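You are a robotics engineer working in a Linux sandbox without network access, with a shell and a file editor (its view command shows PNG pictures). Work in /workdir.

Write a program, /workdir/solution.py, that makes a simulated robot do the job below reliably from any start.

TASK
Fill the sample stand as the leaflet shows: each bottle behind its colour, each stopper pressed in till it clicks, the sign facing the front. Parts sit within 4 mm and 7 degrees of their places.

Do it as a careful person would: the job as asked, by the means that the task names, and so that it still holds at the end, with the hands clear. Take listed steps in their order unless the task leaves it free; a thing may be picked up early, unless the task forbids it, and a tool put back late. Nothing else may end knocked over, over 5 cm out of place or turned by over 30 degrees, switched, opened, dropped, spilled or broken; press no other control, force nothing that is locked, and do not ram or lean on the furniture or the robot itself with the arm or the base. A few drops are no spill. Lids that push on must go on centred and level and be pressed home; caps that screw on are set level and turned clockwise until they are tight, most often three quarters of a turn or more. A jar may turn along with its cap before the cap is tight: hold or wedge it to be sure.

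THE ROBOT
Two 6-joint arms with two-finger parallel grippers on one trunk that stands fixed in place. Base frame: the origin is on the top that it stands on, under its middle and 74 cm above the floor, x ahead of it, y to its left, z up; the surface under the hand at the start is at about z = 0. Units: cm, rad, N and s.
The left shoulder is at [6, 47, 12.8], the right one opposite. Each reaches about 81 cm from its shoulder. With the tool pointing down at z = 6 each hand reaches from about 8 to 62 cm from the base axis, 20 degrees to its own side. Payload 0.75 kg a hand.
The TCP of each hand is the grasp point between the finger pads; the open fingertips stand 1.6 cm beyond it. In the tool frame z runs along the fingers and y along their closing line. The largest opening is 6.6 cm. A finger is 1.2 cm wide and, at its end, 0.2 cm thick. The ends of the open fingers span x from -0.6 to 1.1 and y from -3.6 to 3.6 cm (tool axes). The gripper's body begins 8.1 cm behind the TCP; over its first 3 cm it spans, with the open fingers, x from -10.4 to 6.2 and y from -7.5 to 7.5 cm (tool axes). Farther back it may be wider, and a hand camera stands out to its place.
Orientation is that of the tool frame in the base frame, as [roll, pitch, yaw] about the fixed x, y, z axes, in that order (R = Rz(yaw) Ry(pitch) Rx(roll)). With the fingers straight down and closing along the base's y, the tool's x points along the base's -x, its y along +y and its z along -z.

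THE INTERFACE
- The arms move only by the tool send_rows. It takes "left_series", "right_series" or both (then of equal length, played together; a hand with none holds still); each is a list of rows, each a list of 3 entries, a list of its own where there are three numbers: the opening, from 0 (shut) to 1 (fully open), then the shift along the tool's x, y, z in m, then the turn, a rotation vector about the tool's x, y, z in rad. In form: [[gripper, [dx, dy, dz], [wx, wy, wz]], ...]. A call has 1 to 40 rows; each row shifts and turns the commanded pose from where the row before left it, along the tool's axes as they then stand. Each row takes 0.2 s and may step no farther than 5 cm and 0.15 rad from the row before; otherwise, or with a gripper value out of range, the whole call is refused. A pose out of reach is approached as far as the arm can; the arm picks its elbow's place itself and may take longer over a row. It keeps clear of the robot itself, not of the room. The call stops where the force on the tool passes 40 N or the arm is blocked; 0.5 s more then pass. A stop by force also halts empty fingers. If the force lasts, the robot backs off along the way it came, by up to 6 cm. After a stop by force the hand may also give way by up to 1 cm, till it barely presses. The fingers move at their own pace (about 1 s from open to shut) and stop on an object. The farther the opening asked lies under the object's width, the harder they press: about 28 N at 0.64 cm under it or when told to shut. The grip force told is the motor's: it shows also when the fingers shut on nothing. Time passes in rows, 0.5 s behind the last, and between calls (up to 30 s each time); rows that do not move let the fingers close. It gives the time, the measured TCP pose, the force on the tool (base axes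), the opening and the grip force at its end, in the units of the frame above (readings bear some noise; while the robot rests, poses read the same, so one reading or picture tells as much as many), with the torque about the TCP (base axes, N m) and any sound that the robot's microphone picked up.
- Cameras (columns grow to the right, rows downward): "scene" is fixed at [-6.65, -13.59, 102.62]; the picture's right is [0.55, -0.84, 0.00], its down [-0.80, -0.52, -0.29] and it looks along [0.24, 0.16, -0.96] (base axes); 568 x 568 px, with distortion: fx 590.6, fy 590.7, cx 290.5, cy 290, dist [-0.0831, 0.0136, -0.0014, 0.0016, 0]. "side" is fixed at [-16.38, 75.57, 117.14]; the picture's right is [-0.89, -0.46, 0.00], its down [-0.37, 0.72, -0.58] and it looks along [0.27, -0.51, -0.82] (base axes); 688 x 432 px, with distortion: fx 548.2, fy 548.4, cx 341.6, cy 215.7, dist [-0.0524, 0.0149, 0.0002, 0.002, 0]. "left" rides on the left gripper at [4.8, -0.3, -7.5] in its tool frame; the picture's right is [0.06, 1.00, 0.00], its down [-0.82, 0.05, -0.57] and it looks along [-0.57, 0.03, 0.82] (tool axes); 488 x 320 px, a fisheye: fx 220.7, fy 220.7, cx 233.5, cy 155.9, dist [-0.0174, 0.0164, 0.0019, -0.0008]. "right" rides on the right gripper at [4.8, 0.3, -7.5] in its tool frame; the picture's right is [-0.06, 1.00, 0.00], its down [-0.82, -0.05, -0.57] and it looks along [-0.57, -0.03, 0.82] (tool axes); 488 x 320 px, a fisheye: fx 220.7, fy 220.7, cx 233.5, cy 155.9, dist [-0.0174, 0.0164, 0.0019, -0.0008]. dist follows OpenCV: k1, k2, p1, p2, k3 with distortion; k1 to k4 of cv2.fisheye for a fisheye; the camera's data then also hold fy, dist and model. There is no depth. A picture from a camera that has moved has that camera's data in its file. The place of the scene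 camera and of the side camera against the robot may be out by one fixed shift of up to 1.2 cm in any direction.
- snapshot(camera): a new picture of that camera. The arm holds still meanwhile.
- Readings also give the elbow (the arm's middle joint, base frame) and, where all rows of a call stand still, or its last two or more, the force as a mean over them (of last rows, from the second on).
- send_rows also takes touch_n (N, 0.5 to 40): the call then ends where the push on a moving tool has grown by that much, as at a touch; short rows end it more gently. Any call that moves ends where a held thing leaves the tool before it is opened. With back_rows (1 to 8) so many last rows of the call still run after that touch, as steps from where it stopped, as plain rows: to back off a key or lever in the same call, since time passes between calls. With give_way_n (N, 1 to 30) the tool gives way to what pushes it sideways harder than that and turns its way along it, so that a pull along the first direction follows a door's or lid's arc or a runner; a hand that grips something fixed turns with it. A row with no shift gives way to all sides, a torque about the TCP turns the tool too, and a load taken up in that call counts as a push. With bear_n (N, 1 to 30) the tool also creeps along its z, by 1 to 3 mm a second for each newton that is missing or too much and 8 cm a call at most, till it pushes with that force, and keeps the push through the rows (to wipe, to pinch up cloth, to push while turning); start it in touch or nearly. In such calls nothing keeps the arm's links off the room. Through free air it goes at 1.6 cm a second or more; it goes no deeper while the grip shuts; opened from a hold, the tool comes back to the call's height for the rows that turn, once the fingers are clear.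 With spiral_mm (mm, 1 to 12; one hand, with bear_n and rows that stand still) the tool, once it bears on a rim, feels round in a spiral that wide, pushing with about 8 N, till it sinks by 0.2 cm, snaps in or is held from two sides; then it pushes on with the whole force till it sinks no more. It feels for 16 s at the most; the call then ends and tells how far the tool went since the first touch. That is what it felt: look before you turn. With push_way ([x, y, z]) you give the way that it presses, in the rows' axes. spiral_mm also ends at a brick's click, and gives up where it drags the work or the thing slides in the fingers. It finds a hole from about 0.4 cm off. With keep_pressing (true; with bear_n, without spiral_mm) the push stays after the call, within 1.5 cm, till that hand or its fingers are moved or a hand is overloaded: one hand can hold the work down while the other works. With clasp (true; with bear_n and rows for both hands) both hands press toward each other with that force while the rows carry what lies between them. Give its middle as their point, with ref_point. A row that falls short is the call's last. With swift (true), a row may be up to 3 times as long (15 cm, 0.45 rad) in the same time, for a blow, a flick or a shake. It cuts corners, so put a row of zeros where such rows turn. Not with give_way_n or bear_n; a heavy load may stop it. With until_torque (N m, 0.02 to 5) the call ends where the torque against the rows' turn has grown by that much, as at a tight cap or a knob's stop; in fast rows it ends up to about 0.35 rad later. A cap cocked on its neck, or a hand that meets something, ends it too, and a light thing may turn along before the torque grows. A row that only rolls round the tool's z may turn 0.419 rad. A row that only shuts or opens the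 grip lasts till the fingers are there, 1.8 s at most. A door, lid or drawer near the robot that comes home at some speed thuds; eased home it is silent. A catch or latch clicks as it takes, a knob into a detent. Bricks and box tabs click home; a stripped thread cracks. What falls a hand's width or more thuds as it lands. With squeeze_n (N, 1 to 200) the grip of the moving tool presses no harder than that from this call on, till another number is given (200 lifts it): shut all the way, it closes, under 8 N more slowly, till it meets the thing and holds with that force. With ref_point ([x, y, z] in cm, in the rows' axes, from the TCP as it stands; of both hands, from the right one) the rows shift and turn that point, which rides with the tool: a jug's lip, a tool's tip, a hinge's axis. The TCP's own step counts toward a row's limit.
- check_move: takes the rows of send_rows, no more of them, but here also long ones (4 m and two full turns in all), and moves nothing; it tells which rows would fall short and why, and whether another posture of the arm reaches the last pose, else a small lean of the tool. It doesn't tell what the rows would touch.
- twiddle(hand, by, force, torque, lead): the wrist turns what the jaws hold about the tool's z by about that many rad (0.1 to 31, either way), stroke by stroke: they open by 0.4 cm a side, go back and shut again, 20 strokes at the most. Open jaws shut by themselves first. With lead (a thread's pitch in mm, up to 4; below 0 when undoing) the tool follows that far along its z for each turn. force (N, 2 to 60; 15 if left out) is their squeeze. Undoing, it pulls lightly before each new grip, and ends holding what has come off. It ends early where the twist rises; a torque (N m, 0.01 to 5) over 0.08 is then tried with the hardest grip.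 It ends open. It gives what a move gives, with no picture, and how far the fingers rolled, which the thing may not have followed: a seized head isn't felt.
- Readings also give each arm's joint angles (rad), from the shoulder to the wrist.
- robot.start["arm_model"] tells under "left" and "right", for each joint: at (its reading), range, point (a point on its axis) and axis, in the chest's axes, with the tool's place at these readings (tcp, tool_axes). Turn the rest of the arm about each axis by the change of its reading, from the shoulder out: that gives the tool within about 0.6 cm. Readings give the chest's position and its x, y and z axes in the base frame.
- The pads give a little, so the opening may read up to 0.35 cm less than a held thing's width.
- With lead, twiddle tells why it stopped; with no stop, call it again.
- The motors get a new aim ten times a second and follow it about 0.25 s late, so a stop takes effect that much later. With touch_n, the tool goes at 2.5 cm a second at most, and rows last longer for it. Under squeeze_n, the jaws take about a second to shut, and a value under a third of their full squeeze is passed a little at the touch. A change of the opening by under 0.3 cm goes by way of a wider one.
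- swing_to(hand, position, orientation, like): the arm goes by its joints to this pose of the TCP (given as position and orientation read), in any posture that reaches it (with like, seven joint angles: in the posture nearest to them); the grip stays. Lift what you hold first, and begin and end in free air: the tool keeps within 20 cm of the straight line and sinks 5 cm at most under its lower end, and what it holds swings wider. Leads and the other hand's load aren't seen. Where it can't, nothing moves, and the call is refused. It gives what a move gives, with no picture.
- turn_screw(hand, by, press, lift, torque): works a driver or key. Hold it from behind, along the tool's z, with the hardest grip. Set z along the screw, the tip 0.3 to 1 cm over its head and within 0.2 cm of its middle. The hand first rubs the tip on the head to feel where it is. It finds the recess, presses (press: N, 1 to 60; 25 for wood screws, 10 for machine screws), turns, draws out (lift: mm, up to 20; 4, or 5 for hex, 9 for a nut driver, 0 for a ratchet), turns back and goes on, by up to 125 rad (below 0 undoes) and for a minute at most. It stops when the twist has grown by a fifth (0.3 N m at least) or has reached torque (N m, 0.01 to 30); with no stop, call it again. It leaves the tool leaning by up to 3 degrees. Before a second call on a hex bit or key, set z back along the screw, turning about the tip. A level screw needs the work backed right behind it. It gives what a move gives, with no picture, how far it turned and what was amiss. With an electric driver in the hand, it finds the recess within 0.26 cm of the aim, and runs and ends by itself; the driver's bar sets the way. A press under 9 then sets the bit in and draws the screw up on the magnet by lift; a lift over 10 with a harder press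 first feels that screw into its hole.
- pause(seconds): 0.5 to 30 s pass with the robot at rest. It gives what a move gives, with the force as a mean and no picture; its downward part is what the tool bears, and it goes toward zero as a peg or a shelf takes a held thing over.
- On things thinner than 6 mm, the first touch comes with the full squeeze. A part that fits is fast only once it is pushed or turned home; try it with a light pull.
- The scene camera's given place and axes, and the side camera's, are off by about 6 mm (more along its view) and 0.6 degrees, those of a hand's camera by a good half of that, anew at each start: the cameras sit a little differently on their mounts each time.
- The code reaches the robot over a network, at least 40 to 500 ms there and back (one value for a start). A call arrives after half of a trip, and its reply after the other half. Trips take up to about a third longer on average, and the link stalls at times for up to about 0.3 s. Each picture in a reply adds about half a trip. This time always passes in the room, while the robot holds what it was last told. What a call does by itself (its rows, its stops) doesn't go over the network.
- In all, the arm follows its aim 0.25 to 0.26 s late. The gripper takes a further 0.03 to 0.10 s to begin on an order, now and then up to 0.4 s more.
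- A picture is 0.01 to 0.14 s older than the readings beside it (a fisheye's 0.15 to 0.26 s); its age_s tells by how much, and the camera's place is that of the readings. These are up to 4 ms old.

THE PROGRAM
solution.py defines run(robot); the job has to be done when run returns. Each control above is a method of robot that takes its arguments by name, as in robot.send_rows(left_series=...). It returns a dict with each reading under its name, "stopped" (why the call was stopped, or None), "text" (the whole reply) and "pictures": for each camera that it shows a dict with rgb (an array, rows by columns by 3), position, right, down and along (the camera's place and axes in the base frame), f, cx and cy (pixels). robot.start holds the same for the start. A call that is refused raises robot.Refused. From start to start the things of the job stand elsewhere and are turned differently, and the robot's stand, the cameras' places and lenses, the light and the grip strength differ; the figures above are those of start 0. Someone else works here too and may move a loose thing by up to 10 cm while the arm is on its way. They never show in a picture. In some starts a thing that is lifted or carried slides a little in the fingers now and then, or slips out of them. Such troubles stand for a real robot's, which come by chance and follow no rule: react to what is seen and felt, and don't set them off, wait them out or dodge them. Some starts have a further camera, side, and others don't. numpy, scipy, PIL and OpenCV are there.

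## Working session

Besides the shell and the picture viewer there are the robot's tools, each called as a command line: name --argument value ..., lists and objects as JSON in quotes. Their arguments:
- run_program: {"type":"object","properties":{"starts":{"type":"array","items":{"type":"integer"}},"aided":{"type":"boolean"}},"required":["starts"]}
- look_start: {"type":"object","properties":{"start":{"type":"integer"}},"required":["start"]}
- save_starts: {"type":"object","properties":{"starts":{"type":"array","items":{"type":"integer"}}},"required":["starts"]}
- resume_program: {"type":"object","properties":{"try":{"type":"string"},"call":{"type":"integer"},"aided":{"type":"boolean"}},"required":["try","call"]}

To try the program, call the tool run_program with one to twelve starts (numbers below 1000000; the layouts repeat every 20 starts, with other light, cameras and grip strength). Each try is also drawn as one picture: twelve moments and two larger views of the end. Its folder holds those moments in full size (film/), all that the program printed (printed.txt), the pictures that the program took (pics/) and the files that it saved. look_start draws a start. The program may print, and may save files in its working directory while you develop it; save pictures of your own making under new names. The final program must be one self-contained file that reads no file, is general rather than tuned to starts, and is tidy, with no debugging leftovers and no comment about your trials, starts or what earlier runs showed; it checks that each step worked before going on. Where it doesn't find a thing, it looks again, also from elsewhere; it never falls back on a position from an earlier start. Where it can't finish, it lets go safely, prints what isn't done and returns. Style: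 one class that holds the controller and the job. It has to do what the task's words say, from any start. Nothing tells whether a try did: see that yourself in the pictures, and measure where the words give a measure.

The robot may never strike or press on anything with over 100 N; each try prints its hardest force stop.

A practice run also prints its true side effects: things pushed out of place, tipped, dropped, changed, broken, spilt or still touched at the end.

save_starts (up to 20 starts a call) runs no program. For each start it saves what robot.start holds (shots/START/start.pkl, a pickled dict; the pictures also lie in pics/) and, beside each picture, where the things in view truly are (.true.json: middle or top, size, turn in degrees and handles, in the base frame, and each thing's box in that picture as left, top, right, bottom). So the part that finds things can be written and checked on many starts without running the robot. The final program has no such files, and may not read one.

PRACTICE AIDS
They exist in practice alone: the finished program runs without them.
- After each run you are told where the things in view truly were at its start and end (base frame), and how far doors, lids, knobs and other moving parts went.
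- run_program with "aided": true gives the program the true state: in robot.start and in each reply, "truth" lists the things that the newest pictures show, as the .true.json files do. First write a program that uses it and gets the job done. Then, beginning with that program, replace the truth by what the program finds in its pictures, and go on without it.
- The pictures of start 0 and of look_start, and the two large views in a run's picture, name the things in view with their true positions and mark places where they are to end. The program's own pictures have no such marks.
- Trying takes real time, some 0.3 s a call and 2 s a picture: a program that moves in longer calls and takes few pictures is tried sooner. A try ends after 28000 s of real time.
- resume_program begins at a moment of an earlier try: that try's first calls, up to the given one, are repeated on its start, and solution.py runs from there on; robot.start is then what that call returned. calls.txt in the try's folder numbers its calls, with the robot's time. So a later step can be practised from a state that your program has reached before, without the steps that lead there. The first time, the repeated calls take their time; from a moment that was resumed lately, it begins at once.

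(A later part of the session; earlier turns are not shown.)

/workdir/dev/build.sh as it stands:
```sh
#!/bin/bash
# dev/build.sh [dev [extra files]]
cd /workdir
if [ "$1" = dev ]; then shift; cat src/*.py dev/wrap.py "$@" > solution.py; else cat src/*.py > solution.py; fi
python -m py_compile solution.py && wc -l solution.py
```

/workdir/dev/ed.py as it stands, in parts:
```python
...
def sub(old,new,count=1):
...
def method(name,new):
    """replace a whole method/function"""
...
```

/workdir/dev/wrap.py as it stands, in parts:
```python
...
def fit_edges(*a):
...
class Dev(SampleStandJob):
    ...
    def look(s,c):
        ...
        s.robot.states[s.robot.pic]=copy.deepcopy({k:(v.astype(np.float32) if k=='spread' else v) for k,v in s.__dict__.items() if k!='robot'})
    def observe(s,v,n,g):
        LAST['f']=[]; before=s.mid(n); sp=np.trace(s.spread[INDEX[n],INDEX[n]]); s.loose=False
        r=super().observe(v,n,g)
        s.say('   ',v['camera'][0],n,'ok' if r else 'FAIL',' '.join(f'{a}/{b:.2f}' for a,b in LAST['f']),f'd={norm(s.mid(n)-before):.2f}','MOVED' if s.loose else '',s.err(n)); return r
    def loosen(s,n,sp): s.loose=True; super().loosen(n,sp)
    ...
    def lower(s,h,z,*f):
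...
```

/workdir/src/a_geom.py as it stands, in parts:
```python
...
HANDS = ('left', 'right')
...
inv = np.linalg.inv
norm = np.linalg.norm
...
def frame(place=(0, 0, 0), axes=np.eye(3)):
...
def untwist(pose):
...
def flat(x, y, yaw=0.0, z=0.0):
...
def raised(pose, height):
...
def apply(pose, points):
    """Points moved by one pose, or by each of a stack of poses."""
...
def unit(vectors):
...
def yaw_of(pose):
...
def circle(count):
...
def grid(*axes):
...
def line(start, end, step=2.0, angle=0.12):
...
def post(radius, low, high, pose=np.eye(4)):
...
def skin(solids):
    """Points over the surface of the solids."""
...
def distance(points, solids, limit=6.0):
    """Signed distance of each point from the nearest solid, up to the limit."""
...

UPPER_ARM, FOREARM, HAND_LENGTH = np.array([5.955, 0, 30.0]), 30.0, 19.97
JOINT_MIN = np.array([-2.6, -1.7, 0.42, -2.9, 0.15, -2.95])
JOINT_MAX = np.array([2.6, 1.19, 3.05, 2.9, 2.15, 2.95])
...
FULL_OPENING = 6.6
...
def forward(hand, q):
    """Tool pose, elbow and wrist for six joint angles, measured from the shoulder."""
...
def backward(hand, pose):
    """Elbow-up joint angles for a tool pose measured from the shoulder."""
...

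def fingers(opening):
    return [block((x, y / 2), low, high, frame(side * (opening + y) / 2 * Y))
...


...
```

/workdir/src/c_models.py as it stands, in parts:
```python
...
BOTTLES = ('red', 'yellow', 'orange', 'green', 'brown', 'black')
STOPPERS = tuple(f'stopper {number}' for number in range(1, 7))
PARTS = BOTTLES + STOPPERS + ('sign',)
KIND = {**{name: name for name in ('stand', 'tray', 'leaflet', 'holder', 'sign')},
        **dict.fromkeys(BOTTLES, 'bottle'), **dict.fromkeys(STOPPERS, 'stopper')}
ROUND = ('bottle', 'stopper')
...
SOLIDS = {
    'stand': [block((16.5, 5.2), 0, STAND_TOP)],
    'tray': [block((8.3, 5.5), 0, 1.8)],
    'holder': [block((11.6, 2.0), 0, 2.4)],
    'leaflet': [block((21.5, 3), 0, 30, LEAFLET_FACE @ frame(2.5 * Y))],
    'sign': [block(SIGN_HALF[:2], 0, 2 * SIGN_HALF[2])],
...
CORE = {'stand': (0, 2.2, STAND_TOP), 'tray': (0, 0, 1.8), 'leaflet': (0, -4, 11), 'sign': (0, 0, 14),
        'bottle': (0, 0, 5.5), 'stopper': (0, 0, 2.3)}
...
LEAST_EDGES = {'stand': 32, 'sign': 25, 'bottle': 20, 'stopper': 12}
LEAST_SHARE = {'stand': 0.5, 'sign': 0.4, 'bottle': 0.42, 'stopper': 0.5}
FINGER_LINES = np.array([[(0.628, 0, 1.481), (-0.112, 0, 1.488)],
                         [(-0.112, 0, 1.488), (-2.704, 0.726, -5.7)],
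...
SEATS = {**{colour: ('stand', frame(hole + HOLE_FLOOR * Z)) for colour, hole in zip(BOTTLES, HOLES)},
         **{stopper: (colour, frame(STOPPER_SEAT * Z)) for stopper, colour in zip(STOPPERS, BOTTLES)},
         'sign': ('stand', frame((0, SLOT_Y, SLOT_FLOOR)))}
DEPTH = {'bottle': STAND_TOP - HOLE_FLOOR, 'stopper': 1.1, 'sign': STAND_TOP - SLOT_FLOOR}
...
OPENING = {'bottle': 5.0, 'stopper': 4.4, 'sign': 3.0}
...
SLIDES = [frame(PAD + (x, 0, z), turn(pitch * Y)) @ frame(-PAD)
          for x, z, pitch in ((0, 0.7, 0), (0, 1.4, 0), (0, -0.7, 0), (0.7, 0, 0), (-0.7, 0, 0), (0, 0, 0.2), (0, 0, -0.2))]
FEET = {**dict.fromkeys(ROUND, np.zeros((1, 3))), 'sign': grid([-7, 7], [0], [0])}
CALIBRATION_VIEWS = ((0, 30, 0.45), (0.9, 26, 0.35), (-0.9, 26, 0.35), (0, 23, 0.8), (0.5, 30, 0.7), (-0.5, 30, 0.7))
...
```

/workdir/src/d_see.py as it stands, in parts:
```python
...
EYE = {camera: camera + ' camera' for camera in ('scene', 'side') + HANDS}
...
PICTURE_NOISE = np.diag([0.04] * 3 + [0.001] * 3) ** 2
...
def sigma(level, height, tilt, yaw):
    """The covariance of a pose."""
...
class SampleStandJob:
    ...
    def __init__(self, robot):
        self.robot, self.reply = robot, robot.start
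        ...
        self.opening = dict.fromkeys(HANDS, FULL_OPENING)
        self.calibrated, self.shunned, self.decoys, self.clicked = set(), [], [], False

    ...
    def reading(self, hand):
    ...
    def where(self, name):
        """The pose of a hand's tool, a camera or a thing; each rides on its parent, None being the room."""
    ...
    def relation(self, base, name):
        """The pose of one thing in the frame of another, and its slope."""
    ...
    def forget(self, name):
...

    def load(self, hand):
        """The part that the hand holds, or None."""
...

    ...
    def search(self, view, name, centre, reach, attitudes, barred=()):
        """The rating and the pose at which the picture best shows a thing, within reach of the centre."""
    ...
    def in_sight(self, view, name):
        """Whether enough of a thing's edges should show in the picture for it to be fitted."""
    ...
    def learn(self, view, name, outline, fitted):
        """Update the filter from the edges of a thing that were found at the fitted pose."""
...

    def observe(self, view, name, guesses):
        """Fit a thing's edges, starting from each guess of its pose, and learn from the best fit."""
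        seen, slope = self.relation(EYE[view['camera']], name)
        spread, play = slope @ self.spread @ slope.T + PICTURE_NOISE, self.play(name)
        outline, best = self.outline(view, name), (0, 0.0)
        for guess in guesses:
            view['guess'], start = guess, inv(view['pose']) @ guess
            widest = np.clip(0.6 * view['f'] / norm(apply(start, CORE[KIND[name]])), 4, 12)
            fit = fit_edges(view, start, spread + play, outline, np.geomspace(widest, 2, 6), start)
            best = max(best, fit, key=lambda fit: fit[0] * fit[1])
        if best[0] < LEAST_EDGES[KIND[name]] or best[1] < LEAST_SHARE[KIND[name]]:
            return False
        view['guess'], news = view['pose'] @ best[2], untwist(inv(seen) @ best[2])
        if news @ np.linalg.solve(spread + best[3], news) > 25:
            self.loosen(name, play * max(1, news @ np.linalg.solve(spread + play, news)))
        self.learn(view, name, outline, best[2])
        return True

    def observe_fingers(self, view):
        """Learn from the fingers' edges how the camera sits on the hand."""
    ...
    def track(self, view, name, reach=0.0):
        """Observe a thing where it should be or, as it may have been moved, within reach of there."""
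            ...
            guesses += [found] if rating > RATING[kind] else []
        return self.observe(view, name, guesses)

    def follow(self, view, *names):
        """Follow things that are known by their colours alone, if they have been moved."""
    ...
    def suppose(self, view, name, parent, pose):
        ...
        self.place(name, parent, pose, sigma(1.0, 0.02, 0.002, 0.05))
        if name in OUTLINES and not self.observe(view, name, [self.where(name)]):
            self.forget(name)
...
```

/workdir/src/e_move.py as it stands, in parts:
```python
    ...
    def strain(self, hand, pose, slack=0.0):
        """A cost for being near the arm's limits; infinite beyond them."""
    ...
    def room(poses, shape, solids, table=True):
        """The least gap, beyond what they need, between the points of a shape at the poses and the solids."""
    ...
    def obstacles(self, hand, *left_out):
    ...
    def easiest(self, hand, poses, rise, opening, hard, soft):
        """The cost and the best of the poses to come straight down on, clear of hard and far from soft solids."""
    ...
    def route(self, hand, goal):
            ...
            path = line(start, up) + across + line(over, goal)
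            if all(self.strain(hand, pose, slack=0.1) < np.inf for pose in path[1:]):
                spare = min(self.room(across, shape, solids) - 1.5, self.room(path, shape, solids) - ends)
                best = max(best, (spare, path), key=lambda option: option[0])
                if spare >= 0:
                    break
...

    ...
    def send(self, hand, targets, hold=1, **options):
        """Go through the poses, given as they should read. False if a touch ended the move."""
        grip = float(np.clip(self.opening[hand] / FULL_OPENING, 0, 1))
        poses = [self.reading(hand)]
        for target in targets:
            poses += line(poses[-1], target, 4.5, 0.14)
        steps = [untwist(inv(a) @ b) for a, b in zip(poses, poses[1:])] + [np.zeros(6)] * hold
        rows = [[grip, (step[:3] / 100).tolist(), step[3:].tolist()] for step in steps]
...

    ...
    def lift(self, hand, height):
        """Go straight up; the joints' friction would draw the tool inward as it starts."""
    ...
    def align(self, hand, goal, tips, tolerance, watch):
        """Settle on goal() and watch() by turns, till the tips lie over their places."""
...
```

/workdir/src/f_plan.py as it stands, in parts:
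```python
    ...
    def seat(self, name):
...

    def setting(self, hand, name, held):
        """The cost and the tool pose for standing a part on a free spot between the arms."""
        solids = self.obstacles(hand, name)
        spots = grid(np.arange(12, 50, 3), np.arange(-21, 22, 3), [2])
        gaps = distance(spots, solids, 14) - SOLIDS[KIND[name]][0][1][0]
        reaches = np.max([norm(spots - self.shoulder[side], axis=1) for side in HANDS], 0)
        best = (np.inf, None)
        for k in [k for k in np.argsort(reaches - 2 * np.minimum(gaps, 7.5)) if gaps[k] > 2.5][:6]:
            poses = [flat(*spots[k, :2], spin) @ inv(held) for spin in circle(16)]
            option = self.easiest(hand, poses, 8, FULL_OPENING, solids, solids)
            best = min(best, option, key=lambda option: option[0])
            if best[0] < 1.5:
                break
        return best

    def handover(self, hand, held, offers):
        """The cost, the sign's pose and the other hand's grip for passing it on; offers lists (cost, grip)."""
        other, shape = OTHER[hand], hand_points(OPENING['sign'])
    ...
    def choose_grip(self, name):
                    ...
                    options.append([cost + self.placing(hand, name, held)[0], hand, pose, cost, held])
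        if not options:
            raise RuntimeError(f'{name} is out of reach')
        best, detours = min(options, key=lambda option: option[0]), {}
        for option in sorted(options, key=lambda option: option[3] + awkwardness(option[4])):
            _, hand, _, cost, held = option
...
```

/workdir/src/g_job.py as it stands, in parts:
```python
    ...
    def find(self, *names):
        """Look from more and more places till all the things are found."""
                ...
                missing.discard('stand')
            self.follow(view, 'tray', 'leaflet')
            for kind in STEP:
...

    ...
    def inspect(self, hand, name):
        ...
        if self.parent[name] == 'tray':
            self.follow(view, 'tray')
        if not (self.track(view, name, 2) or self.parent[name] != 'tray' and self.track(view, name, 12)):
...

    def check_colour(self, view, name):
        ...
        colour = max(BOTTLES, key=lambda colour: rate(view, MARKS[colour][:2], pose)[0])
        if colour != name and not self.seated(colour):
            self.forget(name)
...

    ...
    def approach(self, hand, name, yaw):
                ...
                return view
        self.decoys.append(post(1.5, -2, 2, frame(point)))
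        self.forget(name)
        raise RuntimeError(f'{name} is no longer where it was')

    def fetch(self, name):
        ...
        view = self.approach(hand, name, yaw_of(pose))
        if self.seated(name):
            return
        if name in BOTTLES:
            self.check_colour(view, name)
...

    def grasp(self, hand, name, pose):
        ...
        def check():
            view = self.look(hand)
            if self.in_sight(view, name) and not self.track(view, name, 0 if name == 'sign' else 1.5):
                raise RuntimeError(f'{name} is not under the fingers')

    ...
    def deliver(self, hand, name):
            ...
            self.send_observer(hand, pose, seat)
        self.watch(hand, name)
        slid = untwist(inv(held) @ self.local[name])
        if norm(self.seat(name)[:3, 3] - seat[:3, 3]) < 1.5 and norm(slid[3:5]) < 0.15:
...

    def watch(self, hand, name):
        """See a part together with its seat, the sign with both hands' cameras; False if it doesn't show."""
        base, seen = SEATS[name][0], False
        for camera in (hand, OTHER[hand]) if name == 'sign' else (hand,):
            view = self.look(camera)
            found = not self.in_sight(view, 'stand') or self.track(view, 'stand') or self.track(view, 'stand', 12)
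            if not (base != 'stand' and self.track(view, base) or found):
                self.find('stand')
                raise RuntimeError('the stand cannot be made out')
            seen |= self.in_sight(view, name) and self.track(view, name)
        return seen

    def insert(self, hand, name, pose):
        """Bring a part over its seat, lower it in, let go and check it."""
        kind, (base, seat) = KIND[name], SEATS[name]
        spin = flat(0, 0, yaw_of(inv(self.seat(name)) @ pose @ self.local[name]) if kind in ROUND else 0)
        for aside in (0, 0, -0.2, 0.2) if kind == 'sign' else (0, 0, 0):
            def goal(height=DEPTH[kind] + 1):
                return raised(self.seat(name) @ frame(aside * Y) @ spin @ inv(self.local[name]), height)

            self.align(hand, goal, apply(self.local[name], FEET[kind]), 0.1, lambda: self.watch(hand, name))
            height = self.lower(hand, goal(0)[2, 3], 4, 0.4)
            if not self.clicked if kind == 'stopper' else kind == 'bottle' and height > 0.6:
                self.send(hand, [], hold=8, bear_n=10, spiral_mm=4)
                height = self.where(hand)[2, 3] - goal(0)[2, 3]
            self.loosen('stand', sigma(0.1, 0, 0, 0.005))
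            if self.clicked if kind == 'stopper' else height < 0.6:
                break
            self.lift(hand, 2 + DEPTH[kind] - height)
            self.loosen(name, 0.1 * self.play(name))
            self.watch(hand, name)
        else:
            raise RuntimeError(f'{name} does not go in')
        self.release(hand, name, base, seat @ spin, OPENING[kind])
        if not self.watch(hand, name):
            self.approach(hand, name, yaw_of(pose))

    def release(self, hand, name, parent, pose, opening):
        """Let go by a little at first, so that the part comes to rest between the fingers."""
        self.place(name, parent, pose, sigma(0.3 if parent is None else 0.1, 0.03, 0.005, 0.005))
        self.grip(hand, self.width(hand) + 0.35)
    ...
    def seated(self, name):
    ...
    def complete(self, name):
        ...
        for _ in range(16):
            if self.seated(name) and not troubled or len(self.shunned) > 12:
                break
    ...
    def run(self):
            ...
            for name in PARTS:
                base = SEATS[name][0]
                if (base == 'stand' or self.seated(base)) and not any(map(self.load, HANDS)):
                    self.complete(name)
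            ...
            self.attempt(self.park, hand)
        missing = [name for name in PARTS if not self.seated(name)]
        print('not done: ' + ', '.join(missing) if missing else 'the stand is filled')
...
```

View /workdir/v/a.png

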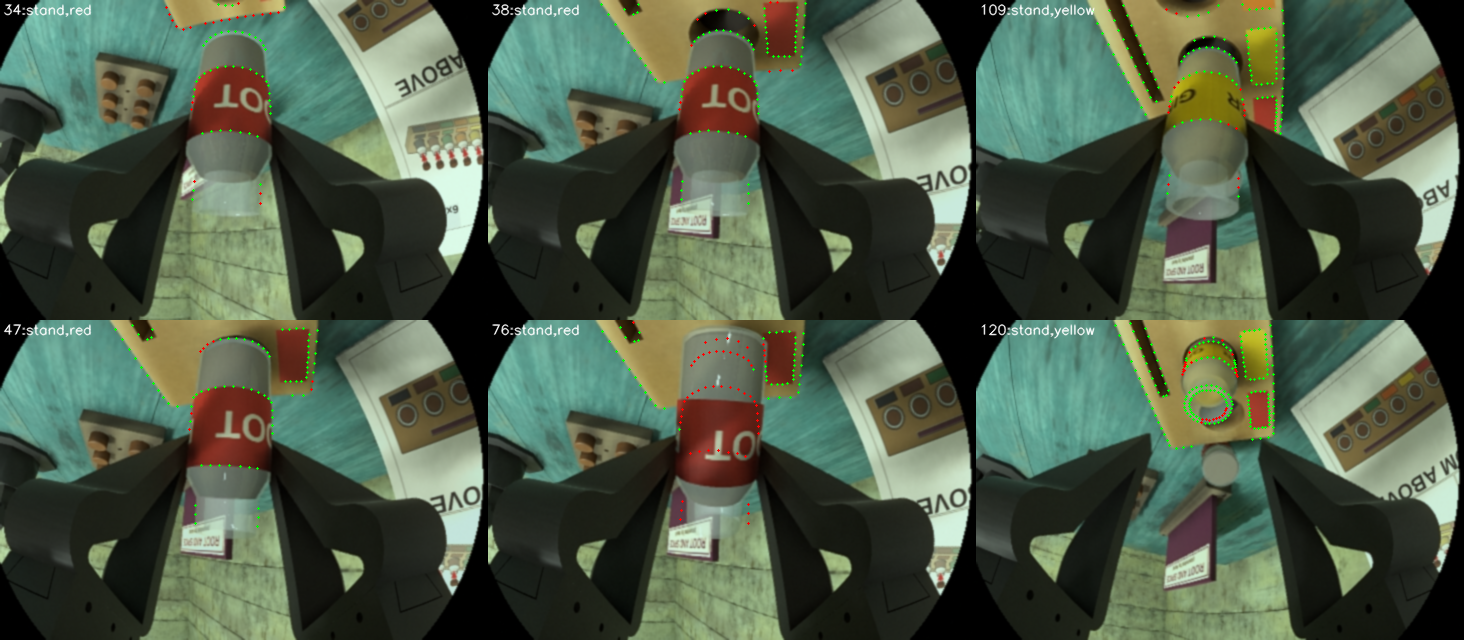

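```bash
cd /workdir && cat > /tmp/e6.py <<'EOF'
exec(open('/workdir/dev/ed.py').read())
sub("UPPER_ARM, FOREARM, HAND_LENGTH = np.array([5.955, 0, 30.0]), 30.0, 19.97","UPPER_ARM, FOREARM, HAND_LENGTH, WRIST_REACH = np.array([5.955, 0, 30.0]), 30.0, 19.97, 60.1")
sub("def fingers(opening):",'''def within_limits(hand, pose):
    """The nearest pose, measured from the shoulder, that the arm can take."""
    wrist = apply(pose, -HAND_LENGTH * Z)
    pose = frame(-max(norm(wrist) - WRIST_REACH, 0) * unit(wrist)) @ pose
    return forward(hand, np.clip(backward(hand, pose), JOINT_MIN, JOINT_MAX))[0]


def fingers(opening):''')
sub('''        poses = [self.reading(hand)]
        for target in targets:
            poses += line(poses[-1], target, 4.5, 0.14)
''','''        shoulder = frame(self.shoulder[hand])
        poses = [self.reading(hand)]
        for target in targets:
            poses += line(poses[-1], shoulder @ within_limits(hand, inv(shoulder) @ target), 4.5, 0.14)
''')
sub('''            if all(self.strain(hand, pose, slack=0.1) < np.inf for pose in path[1:]):
''','''            if all(self.strain(hand, pose, slack=0.1) < np.inf for pose in across + [goal]):
''')
sub('''                spare = min(self.room(across, shape, solids) - 1.5, self.room(path, shape, solids) - ends)
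''','''                spare = min(self.room(across, shape, solids) - 1.5, self.room(path, shape, solids) - ends)
                spare -= 0.5 * any(self.strain(hand, pose) == np.inf for pose in across)
''')
method('observe','''
    def observe(self, view, name, guesses):
        """Fit a thing's edges from each guess of its pose and learn from the best fit; returns the share that fits."""
        seen, slope = self.relation(EYE[view['camera']], name)
        spread, play = slope @ self.spread @ slope.T + PICTURE_NOISE, self.play(name)
        outline, best = self.outline(view, name), (0, 0.0)
        for guess in guesses:
            view['guess'], start = guess, inv(view['pose']) @ guess
            widest = np.clip(0.6 * view['f'] / norm(apply(start, CORE[KIND[name]])), 4, 12)
            fit = fit_edges(view, start, spread + play, outline, np.geomspace(widest, 2, 6), start)
            best = max(best, fit, key=lambda fit: fit[0] * fit[1])
        if best[0] < LEAST_EDGES[KIND[name]] or best[1] < least_share:
            return False
        view['guess'], news = view['pose'] @ best[2], untwist(inv(seen) @ best[2])
        if news @ np.linalg.solve(spread + best[3], news) > 25:
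            self.loosen(name, play * max(1, news @ np.linalg.solve(spread + play, news)))
        self.learn(view, name, outline, best[2])
        return True
'''.replace("guesses):","guesses, least_share):",1).replace("; returns the share that fits",""))
sub("return self.observe(view, name, guesses)","return self.observe(view, name, guesses, LEAST_SHARE[kind])")
sub("self.observe(view, name, [self.where(name)])","self.observe(view, name, [self.where(name)], SURE_SHARE)")
sub("FINGER_LINES = ","SURE_SHARE = 0.55                   # of the edges of a thing that is found anew\nFINGER_LINES = ")
sub("((0, 0.7, 0), (0, 1.4, 0), (0, -0.7, 0), (0.7, 0, 0), (-0.7, 0, 0), (0, 0, 0.2), (0, 0, -0.2))]",
    "((0, 0.7, 0), (0, 1.4, 0), (0, -0.7, 0), (0.7, 0, 0), (-0.7, 0, 0),\n                              (0, 0, 0.2), (0, 0, -0.2), (0, 0, 0.4), (0, 0, -0.4))]")
sub('''            if self.in_sight(view, name) and not self.track(view, name, 0 if name == 'sign' else 1.5):
''','''            if not self.track(view, name, 0 if name == 'sign' else 1.5) and self.in_sight(view, name):
''')
s=open('/workdir/src/g_job.py').read()
a=s.index("    def watch(self, hand, name):"); b=s.index("    def release(")
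s=s[:a]+'''    def watch(self, hand, name):
        """Look at a part and its seat, at the sign with both hands' cameras; returns whether each showed."""
        base, part_seen, seat_seen = SEATS[name][0], False, False
        for camera in HANDS if name == 'sign' else (hand,):
            view = self.look(camera)
            seat_seen |= self.track(view, 'stand') or self.in_sight(view, 'stand') and self.track(view, 'stand', 12)
            seat_seen |= base != 'stand' and self.track(view, base)
            part_seen |= self.track(view, name)
        return part_seen, seat_seen

    def insert(self, hand, name, pose):
        """Bring a part over its seat, lower it in, let go and check it."""
        kind, (base, seat) = KIND[name], SEATS[name]
        spin = flat(0, 0, yaw_of(inv(self.seat(name)) @ pose @ self.local[name]) if kind in ROUND else 0)

        def check():
            if not self.watch(hand, name)[1]:
                raise RuntimeError(f'the seat of {name} cannot be made out')

        for aside in (0, 0, -0.2, 0.2) if kind == 'sign' else (0, 0, 0):
            def goal(height=DEPTH[kind] + 1):
                return raised(self.seat(name) @ frame(aside * Y) @ spin @ inv(self.local[name]), height)

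            self.align(hand, goal, apply(self.local[name], FEET[kind]), 0.1, check)
            if self.press(hand, name, goal(0)):
                break
            self.lift(hand, goal()[2, 3] + 1 - self.where(hand)[2, 3])
            self.loosen(name, 0.1 * self.play(name))
            check()
        else:
            raise RuntimeError(f'{name} does not go in')
        self.release(hand, name, base, seat @ spin, OPENING[kind])
        if self.watch(hand, name)[0] and self.seated(name):
            self.done.add(name)

    def press(self, hand, name, home):
        """Lower a part into its seat, a round one feeling for it if need be; True if the tool got home."""
        def arrived():
            miss = self.where(hand)[:3, 3] - home[:3, 3]
            return self.clicked if name in STOPPERS else miss[2] < 0.6 and norm(miss) < 1.2

        self.lower(hand, home[2, 3], 4, 0.4)
        if name != 'sign' and not arrived():
            self.send(hand, [], hold=8, bear_n=10, spiral_mm=4, push_way=(-self.where(hand)[2, :3]).tolist())
        self.loosen('stand', sigma(0.1, 0, 0, 0.005))
        return arrived()

'''+s[b:]
open('/workdir/src/g_job.py','w').write(s)
sub('''        self.watch(hand, name)
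        slid =''','''        if not (self.watch(hand, name)[1] or self.track(self.look('scene'), 'stand', 12)):
            return self.find('stand')
        slid =''')
sub('''        if self.seated(name):
            return
        if name in BOTTLES:''','''        if self.seated(name):
            return self.done.add(name)
        if name in BOTTLES:''')
sub("if self.seated(name) and not troubled or len(self.shunned) > 12:","if name in self.done or len(self.shunned) > 12:")
sub('''                base = SEATS[name][0]
                if (base == 'stand' or self.seated(base)) and not any(map(self.load, HANDS)):''','''                if SEATS[name][0] in self.done | {'stand'} and not any(map(self.load, HANDS)):''')
sub("missing = [name for name in PARTS if not self.seated(name)]","missing = [name for name in PARTS if name not in self.done]")
sub("if colour != name and not self.seated(colour):","if colour != name and colour not in self.done:")
sub("self.calibrated, self.shunned, self.decoys, self.clicked = set(), [], [], False","self.calibrated, self.done, self.shunned, self.decoys, self.clicked = set(), set(), [], [], False")
method('setting','''
    def setting(self, hand, name, held):
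        """The cost and the tool pose for standing a part on a free spot, between the arms if there is one."""
        solids, part = self.obstacles(hand, name), (skin(SOLIDS[KIND[name]]), 1.5)
        spots = grid(np.arange(12, 50, 3), np.arange(-39, 40, 3), [2])
        gaps = distance(spots, solids, 9)
        reaches = np.max([norm(spots - self.shoulder[side], axis=1) for side in HANDS], 0)
        best = (np.inf, None)
        for count, k in enumerate(k for k in np.argsort(reaches - 2 * gaps) if gaps[k] > 4):
            places = [flat(*spots[k, :2], spin) for spin in circle(16)]
            poses = [place @ inv(held) for place in places
                     if name != 'sign' or self.room([place], part, solids, table=False) > 0]
            best = min(best, self.easiest(hand, poses, 8, FULL_OPENING, solids, solids), key=lambda option: option[0])
            if best[0] < 1.5 or count >= (60 if name == 'sign' and best[1] is None else 5):
                break
        return best
''')
sub('''        if not options:
            raise RuntimeError(f'{name} is out of reach')
''','''        if not options:
            self.doubt(name)
            raise RuntimeError(f'{name} is out of reach')
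''')
sub('''        self.decoys.append(post(1.5, -2, 2, frame(point)))
        self.forget(name)
''','''        self.doubt(name)
''')
sub('''    def load(self, hand):''','''    def doubt(self, name):
        """Forget a thing, and don't take what lies at its place for it again."""
        self.decoys.append(post(1.5, -2, 2, self.where(name) @ frame(CORE[KIND[name]])))
        self.forget(name)

    def load(self, hand):''')
EOF
python /tmp/e6.py && sed -i 's/def observe(s,v,n,g):/def observe(s,v,n,g,ls):/; s/super().observe(v,n,g)/super().observe(v,n,g,ls)/' dev/wrap.py dev/mock.py && cat dev/q2.py && (python dev/mock.py 3,7,18 > /tmp/m1.txt & python dev/mock.py 1,2,12 drop=0.004 > /tmp/m2.txt; wait; cat /tmp/m1.txt /tmp/m2.txt)
```

```text
exec(open('/workdir/dev/off.py').read())
import builtins
cam=sys.argv[1]
F=fit_edges; last={}
def fit_edges(*a):
    r=F(*a)
    if len(a[4])>2: last['f']=r
    return r
S=SampleStandJob.search
def search(self,view,name,*a):
    r=S(self,view,name,*a); last[name]=r; return r
SampleStandJob.search=search
O=SampleStandJob.observe
def observe(self,view,name,g):
    r=O(self,view,name,g); last[name+'e']=last['f'][:2]; return r
SampleStandJob.observe=observe
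for s in map(int,sys.argv[2].split(',')) if len(sys.argv)>2 else range(20):
    j=fromshot(s); T,C=alltruth(s); last.clear()
    if cam not in j.reply['pictures']: continue
    v=j.look(cam); o=f'{s:2d}'; t0=time.time()
    for g in (['stand'],['leaflet'],['tray'],['sign'],BOTTLES): j.discover(v,g)
    for n in ('stand','leaflet','tray','sign')+BOTTLES:
        r,p=last[n]; p=j.where(n) if n in j.local else p
        if n=='tray':
            if len(C)==6: c=np.mean(C,0); y=-90
            else: o+=f' tray? {r:.2f}'; continue
        elif n not in T: o+=f' {n}? {r:.2f}'; continue
        else: c=T[n]['centre']; y=T[n]['yaw']
        e=norm(p[:2,3]-c[:2]) if p is not None else 99
        dy=np.degrees(wrap(2*(yaw_of(p)-np.radians(y)))/2 if n in('tray','sign') else wrap(yaw_of(p)-np.radians(y))) if p is not None and n not in BOTTLES else 0
        bad=e>3.5 or abs(dy)>5; got=n in j.local
        E=last.get(n+'e'); 
        o+=f' {n[:2]}{r*100:.0f}'+(f'/{E[0]},{E[1]*100:.0f}' if E else '')+({(0,1):'',(1,1):f'[WRONG {e:.0f},{dy:.0f}]',(0,0):'[miss]',(1,0):'-'}[int(bad),int(got)])
    print(o,f'{time.time()-t0:.0f}s',flush=True)
3 the stand is filled
   troubles 0 t 481 cpu 28 {} []
7 the stand is filled
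   troubles 0 t 594 cpu 42 {} []
18 the stand is filled
   troubles 0 t 589 cpu 49 {} []
1 the stand is filled
   troubles 0 t 509 cpu 31 {} []
2 the stand is filled
   troubles 1 t 562 cpu 44 {} [('stopper 5', array([ 33., -14.]))]
12 the stand is filled
   troubles 1 t 682 cpu 62 {} [('red', array([48.,  2.]))]
```

```bash
cd /workdir && sed -i 's/def observe(self,view,name,g):/def observe(self,view,name,g,ls):/; s/r=O(self,view,name,g);/r=O(self,view,name,g,ls);/' dev/q2.py && export OMP_NUM_THREADS=1 OPENBLAS_NUM_THREADS=1; (python dev/q2.py scene > /tmp/q1.txt & python dev/q2.py side > /tmp/q2.txt; wait; cat /tmp/q1.txt; echo; cat /tmp/q2.txt); head -30 runs/016_start42/out.txt | grep black
```

```text
 0 st90/351,90 le59 tr93 si65/82,84 re5- ye80/97,80 or77/104,85 gr60/106,89 br59/101,85 bl53/56,85 7s
 1 st73/376,96 le57 tr90 si70/43,47[miss] re75/84,69 ye79/82,66 or71/90,72 gr42/69,58 br59/70,64 bl69/92,74 9s
 2 st78/309,93 le65 tr65 si27/49,98 re51/93,80 ye13- or51/100,86 gr21[miss] br19- bl75/99,82 10s
 3 st50/235,93 le75 tr79 si33/99,63 re21[miss] ye38/91,76 or32/96,90 gr22[miss] br38/45,39[miss] bl61/16,22- 7s
 4 st76/285,94 le60 tr63 si24/56,97 re63/95,79 ye26/26,29- or28/25,28- gr32/83,72 br61/91,76 bl70/46,60 7s
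 5 st89/397,92 le54 tr74 si33/68,85 re56/97,80 ye12- or57/58,84 gr44/95,80 br50/89,75 bl71/53,62 8s
 6 st63/319,96 le77 tr82 si18/115,73 re11- ye64/75,61 or50/92,77 gr11- br40/101,83[WRONG 22,0] bl40/30,34- 10s
 7 st56/179,84 le67 tr66 si52/127,80 re2- ye9- or19- gr41/99,83 br54/108,89 bl56/23,49- 6s
 8 st89/358,91 le75 tr91 si74/93,59 re62/74,88 ye69/79,65 or67/96,79 gr55/95,78 br69/102,84 bl60/94,77 9s
 9 st75/306,92 le55[WRONG 2,13] tr80 si21/24,43[miss] re61/68,70 ye14- or63/50,91 gr31/79,68 br23- bl51/10,30- 7s
10 st80/379,97 le75 tr91 si73/95,60 re66/68,75 ye79/82,66 or76/86,70 gr76/94,75 br64/96,79 bl57/27,38- 10s
11 st28- le63 tr87 si67/125,79 re7- ye72/79,65 or56/59,72 gr15- br26/32,32- bl59/28,31- 9s
12 st88/314,96 le69 tr75 si32/115,73 re44/91,75 ye52/80,67 or55/65,76 gr13- br37/99,83 bl54/8,11- 7s
13 st24- le51[WRONG 15,-80] tr89 si1- re54/97,82 ye12- or13- gr8- br36/76,95 bl57/62,78 9s
14 st52/371,95 le70 tr80 si13- re50/55,82 ye11- or78/48,91 gr9- br16- bl40/58,87 7s
15 st64/248,91 le76 tr87 si39/121,77 re56/89,73 ye63/79,65 or65/81,66 gr59/92,75 br53/99,81 bl57/20,26- 7s
16 st76/256,83 le49[WRONG 6,8] tr68 si13[miss] re18- ye39/89,81 or19- gr14- br40/96,83[WRONG 42,0] bl61/84,76 8s
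17 st50/370,94 le64 tr79 si18/106,67 re54/57,89 ye11- or67/58,72 gr61/91,73 br18- bl34/12,11- 10s
18 st68/310,88 le67 tr73 si55/130,82 re6- ye71/83,68 or60/64,88 gr63/94,75 br61/67,88 bl59/20,22- 9s
19 st80/347,86 le64 tr91 si2- re11[miss] ye56/77,65 or63/97,80 gr60/93,78 br54/91,76 bl56/17,20- 10s

 0 st44/296,96 le45[WRONG 16,47] tr86 si68/121,77 re71/91,73 ye75/86,72 or27/27,31- gr68/99,83 br75/98,81 bl69/94,77 12s
 1 st63/375,96 le42[WRONG 13,-43] tr72 si26/46,49- re54/81,66 ye40/49,42[miss] or50/29,47[miss] gr70/74,63 br22- bl64/91,73 13s
 2 st44/175,92 le49 tr89 si75/95,60 re57/78,66 ye72/88,72 or73/92,74 gr77/84,67 br27/56,52- bl49/35,42- 10s
 3 st4- le68 tr67 si18/0,0- re56/85,73 ye53/93,79 or70/97,82 gr44/95,80 br60/93,76 bl72/92,76 7s
 4 st74/352,96 le69 tr84 si32/109,69 re29/75,61 ye11- or65/82,66 gr63/40,53[miss] br47/62,64 bl46/32,36- 12s
 5 st45/216,93 le62 tr78 si67/139,88 re5- ye66/89,71 or71/94,77 gr68/97,82 br57/102,84 bl52/22,30- 8s
 6 st66/412,95 le41[WRONG 4,149] tr63 si67/107,68 re8- ye65/63,52[miss] or57/80,64 gr71/76,61 br57/84,67 bl63/76,61 10s
 7 st50/155,81 le59 tr54 si2- re64/89,73 ye42/93,80 or55/94,77 gr62/96,79 br58/95,80 bl68/98,82 12s
 8 st10- le54[WRONG 12,-95] tr71 si68/92,58 re81/93,76 ye81/90,74 or10- gr21- br23- bl81/88,77 14s
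 9 st5- le43[WRONG 94,95] tr89 si76/87,55 re29/44,81 ye74/92,74 or72/89,71 gr73/94,75 br23- bl56/23,21- 12s
10 st57/204,97 le50[WRONG 16,55] tr89 si60/113,72 re60/83,68 ye62/82,69 or33/34,38- gr47/39,67 br68/91,75 bl74/98,80 10s
11 st23[miss] le50[WRONG 6,2] tr83 si50/29,66 re76/85,70 ye79/81,66 or80/88,71 gr79/94,77 br80/98,80 bl73/89,73 9s
12 st39/230,93 le46[WRONG 13,44] tr84 si10- re67/83,68 ye20- or81/82,67 gr66/83,68 br32/36,33- bl77/89,73 9s
13 st68/365,93 le53 tr70 si78/100,63 re53/41,91 ye47/28,80 or75/44,85 gr8- br16- bl49/27,47- 16s
14 st90/382,94 le75 tr84 si9- re4- ye72/90,76 or72/103,87 gr69/107,88 br59/113,95 bl56/31,27- 8s
15 st56/325,83 le51 tr40[miss] si42/70,76 re11- ye55/86,72 or45/65,81 gr41/83,68 br53/96,81 bl67/99,81 12s
16 st66/364,93 le57 tr75 si70/84,53[miss] re42/51,89 ye51/27,68 or71/57,85 gr8- br19- bl49/49,79 12s
17 st64/372,95[WRONG 4,0] le68[WRONG 4,0] tr57 si43/87,55[WRONG 5,1] re72/91,73[WRONG 4,0] ye83/52,83[WRONG 4,0] or52/38,88[WRONG 4,0] gr73/53,83[WRONG 4,0] br66/54,90[WRONG 4,0] bl69/60,90[WRONG 4,0] 15s
18 st71/383,98 le55[WRONG 13,50] tr68 si62/95,63 re6- ye69/50,52[miss] or14- gr6- br31/30,30- bl73/53,53[miss] 12s
19 st75/375,96 le69 tr77 si48/29,32- re74/57,85 ye13- or76/93,74 gr76/87,70 br69/57,64 bl61/67,66 12s
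[0] FIND stand leaflet tray sign red yellow orange green brown black t=0.0
[3]     s black FAIL 27/0.40 d=0.00   err [-35.6 16.43 0.0] tilt 0.0/0
[4]     s black ok 45/0.42 d=0.10   err [-37.35 -32.6 -0.0] tilt 0.0/0
```

```bash
cd /workdir && python - <<'EOF'
exec(open('/workdir/dev/ed.py').read())
sub("self.follow(view, 'tray', 'leaflet')","self.follow(view, 'tray')")
EOF
dev/build.sh dev
cat > dev/sum.py <<'EOF'
# sum.py RUN: troubles and notable lines
import glob,sys,re
for f in sorted(glob.glob(f'/workdir/runs/{sys.argv[1]}*/out.txt')):
    L=open(f).read().split('\n'); print('==',f.split('/')[-2],'spirals',sum('since the first' in l for l in L),'set_down',sum('SET_DOWN' in l for l in L),'hand_over',sum('HAND_OVER' in l for l in L))
    for l in L:
        if re.search('TROUBLE|MOVED|left the|thud|slip|Traceback|out of reach|blocked|passe',l): print('  ',l[:170])
EOF
```

```text
1699 solution.py
```

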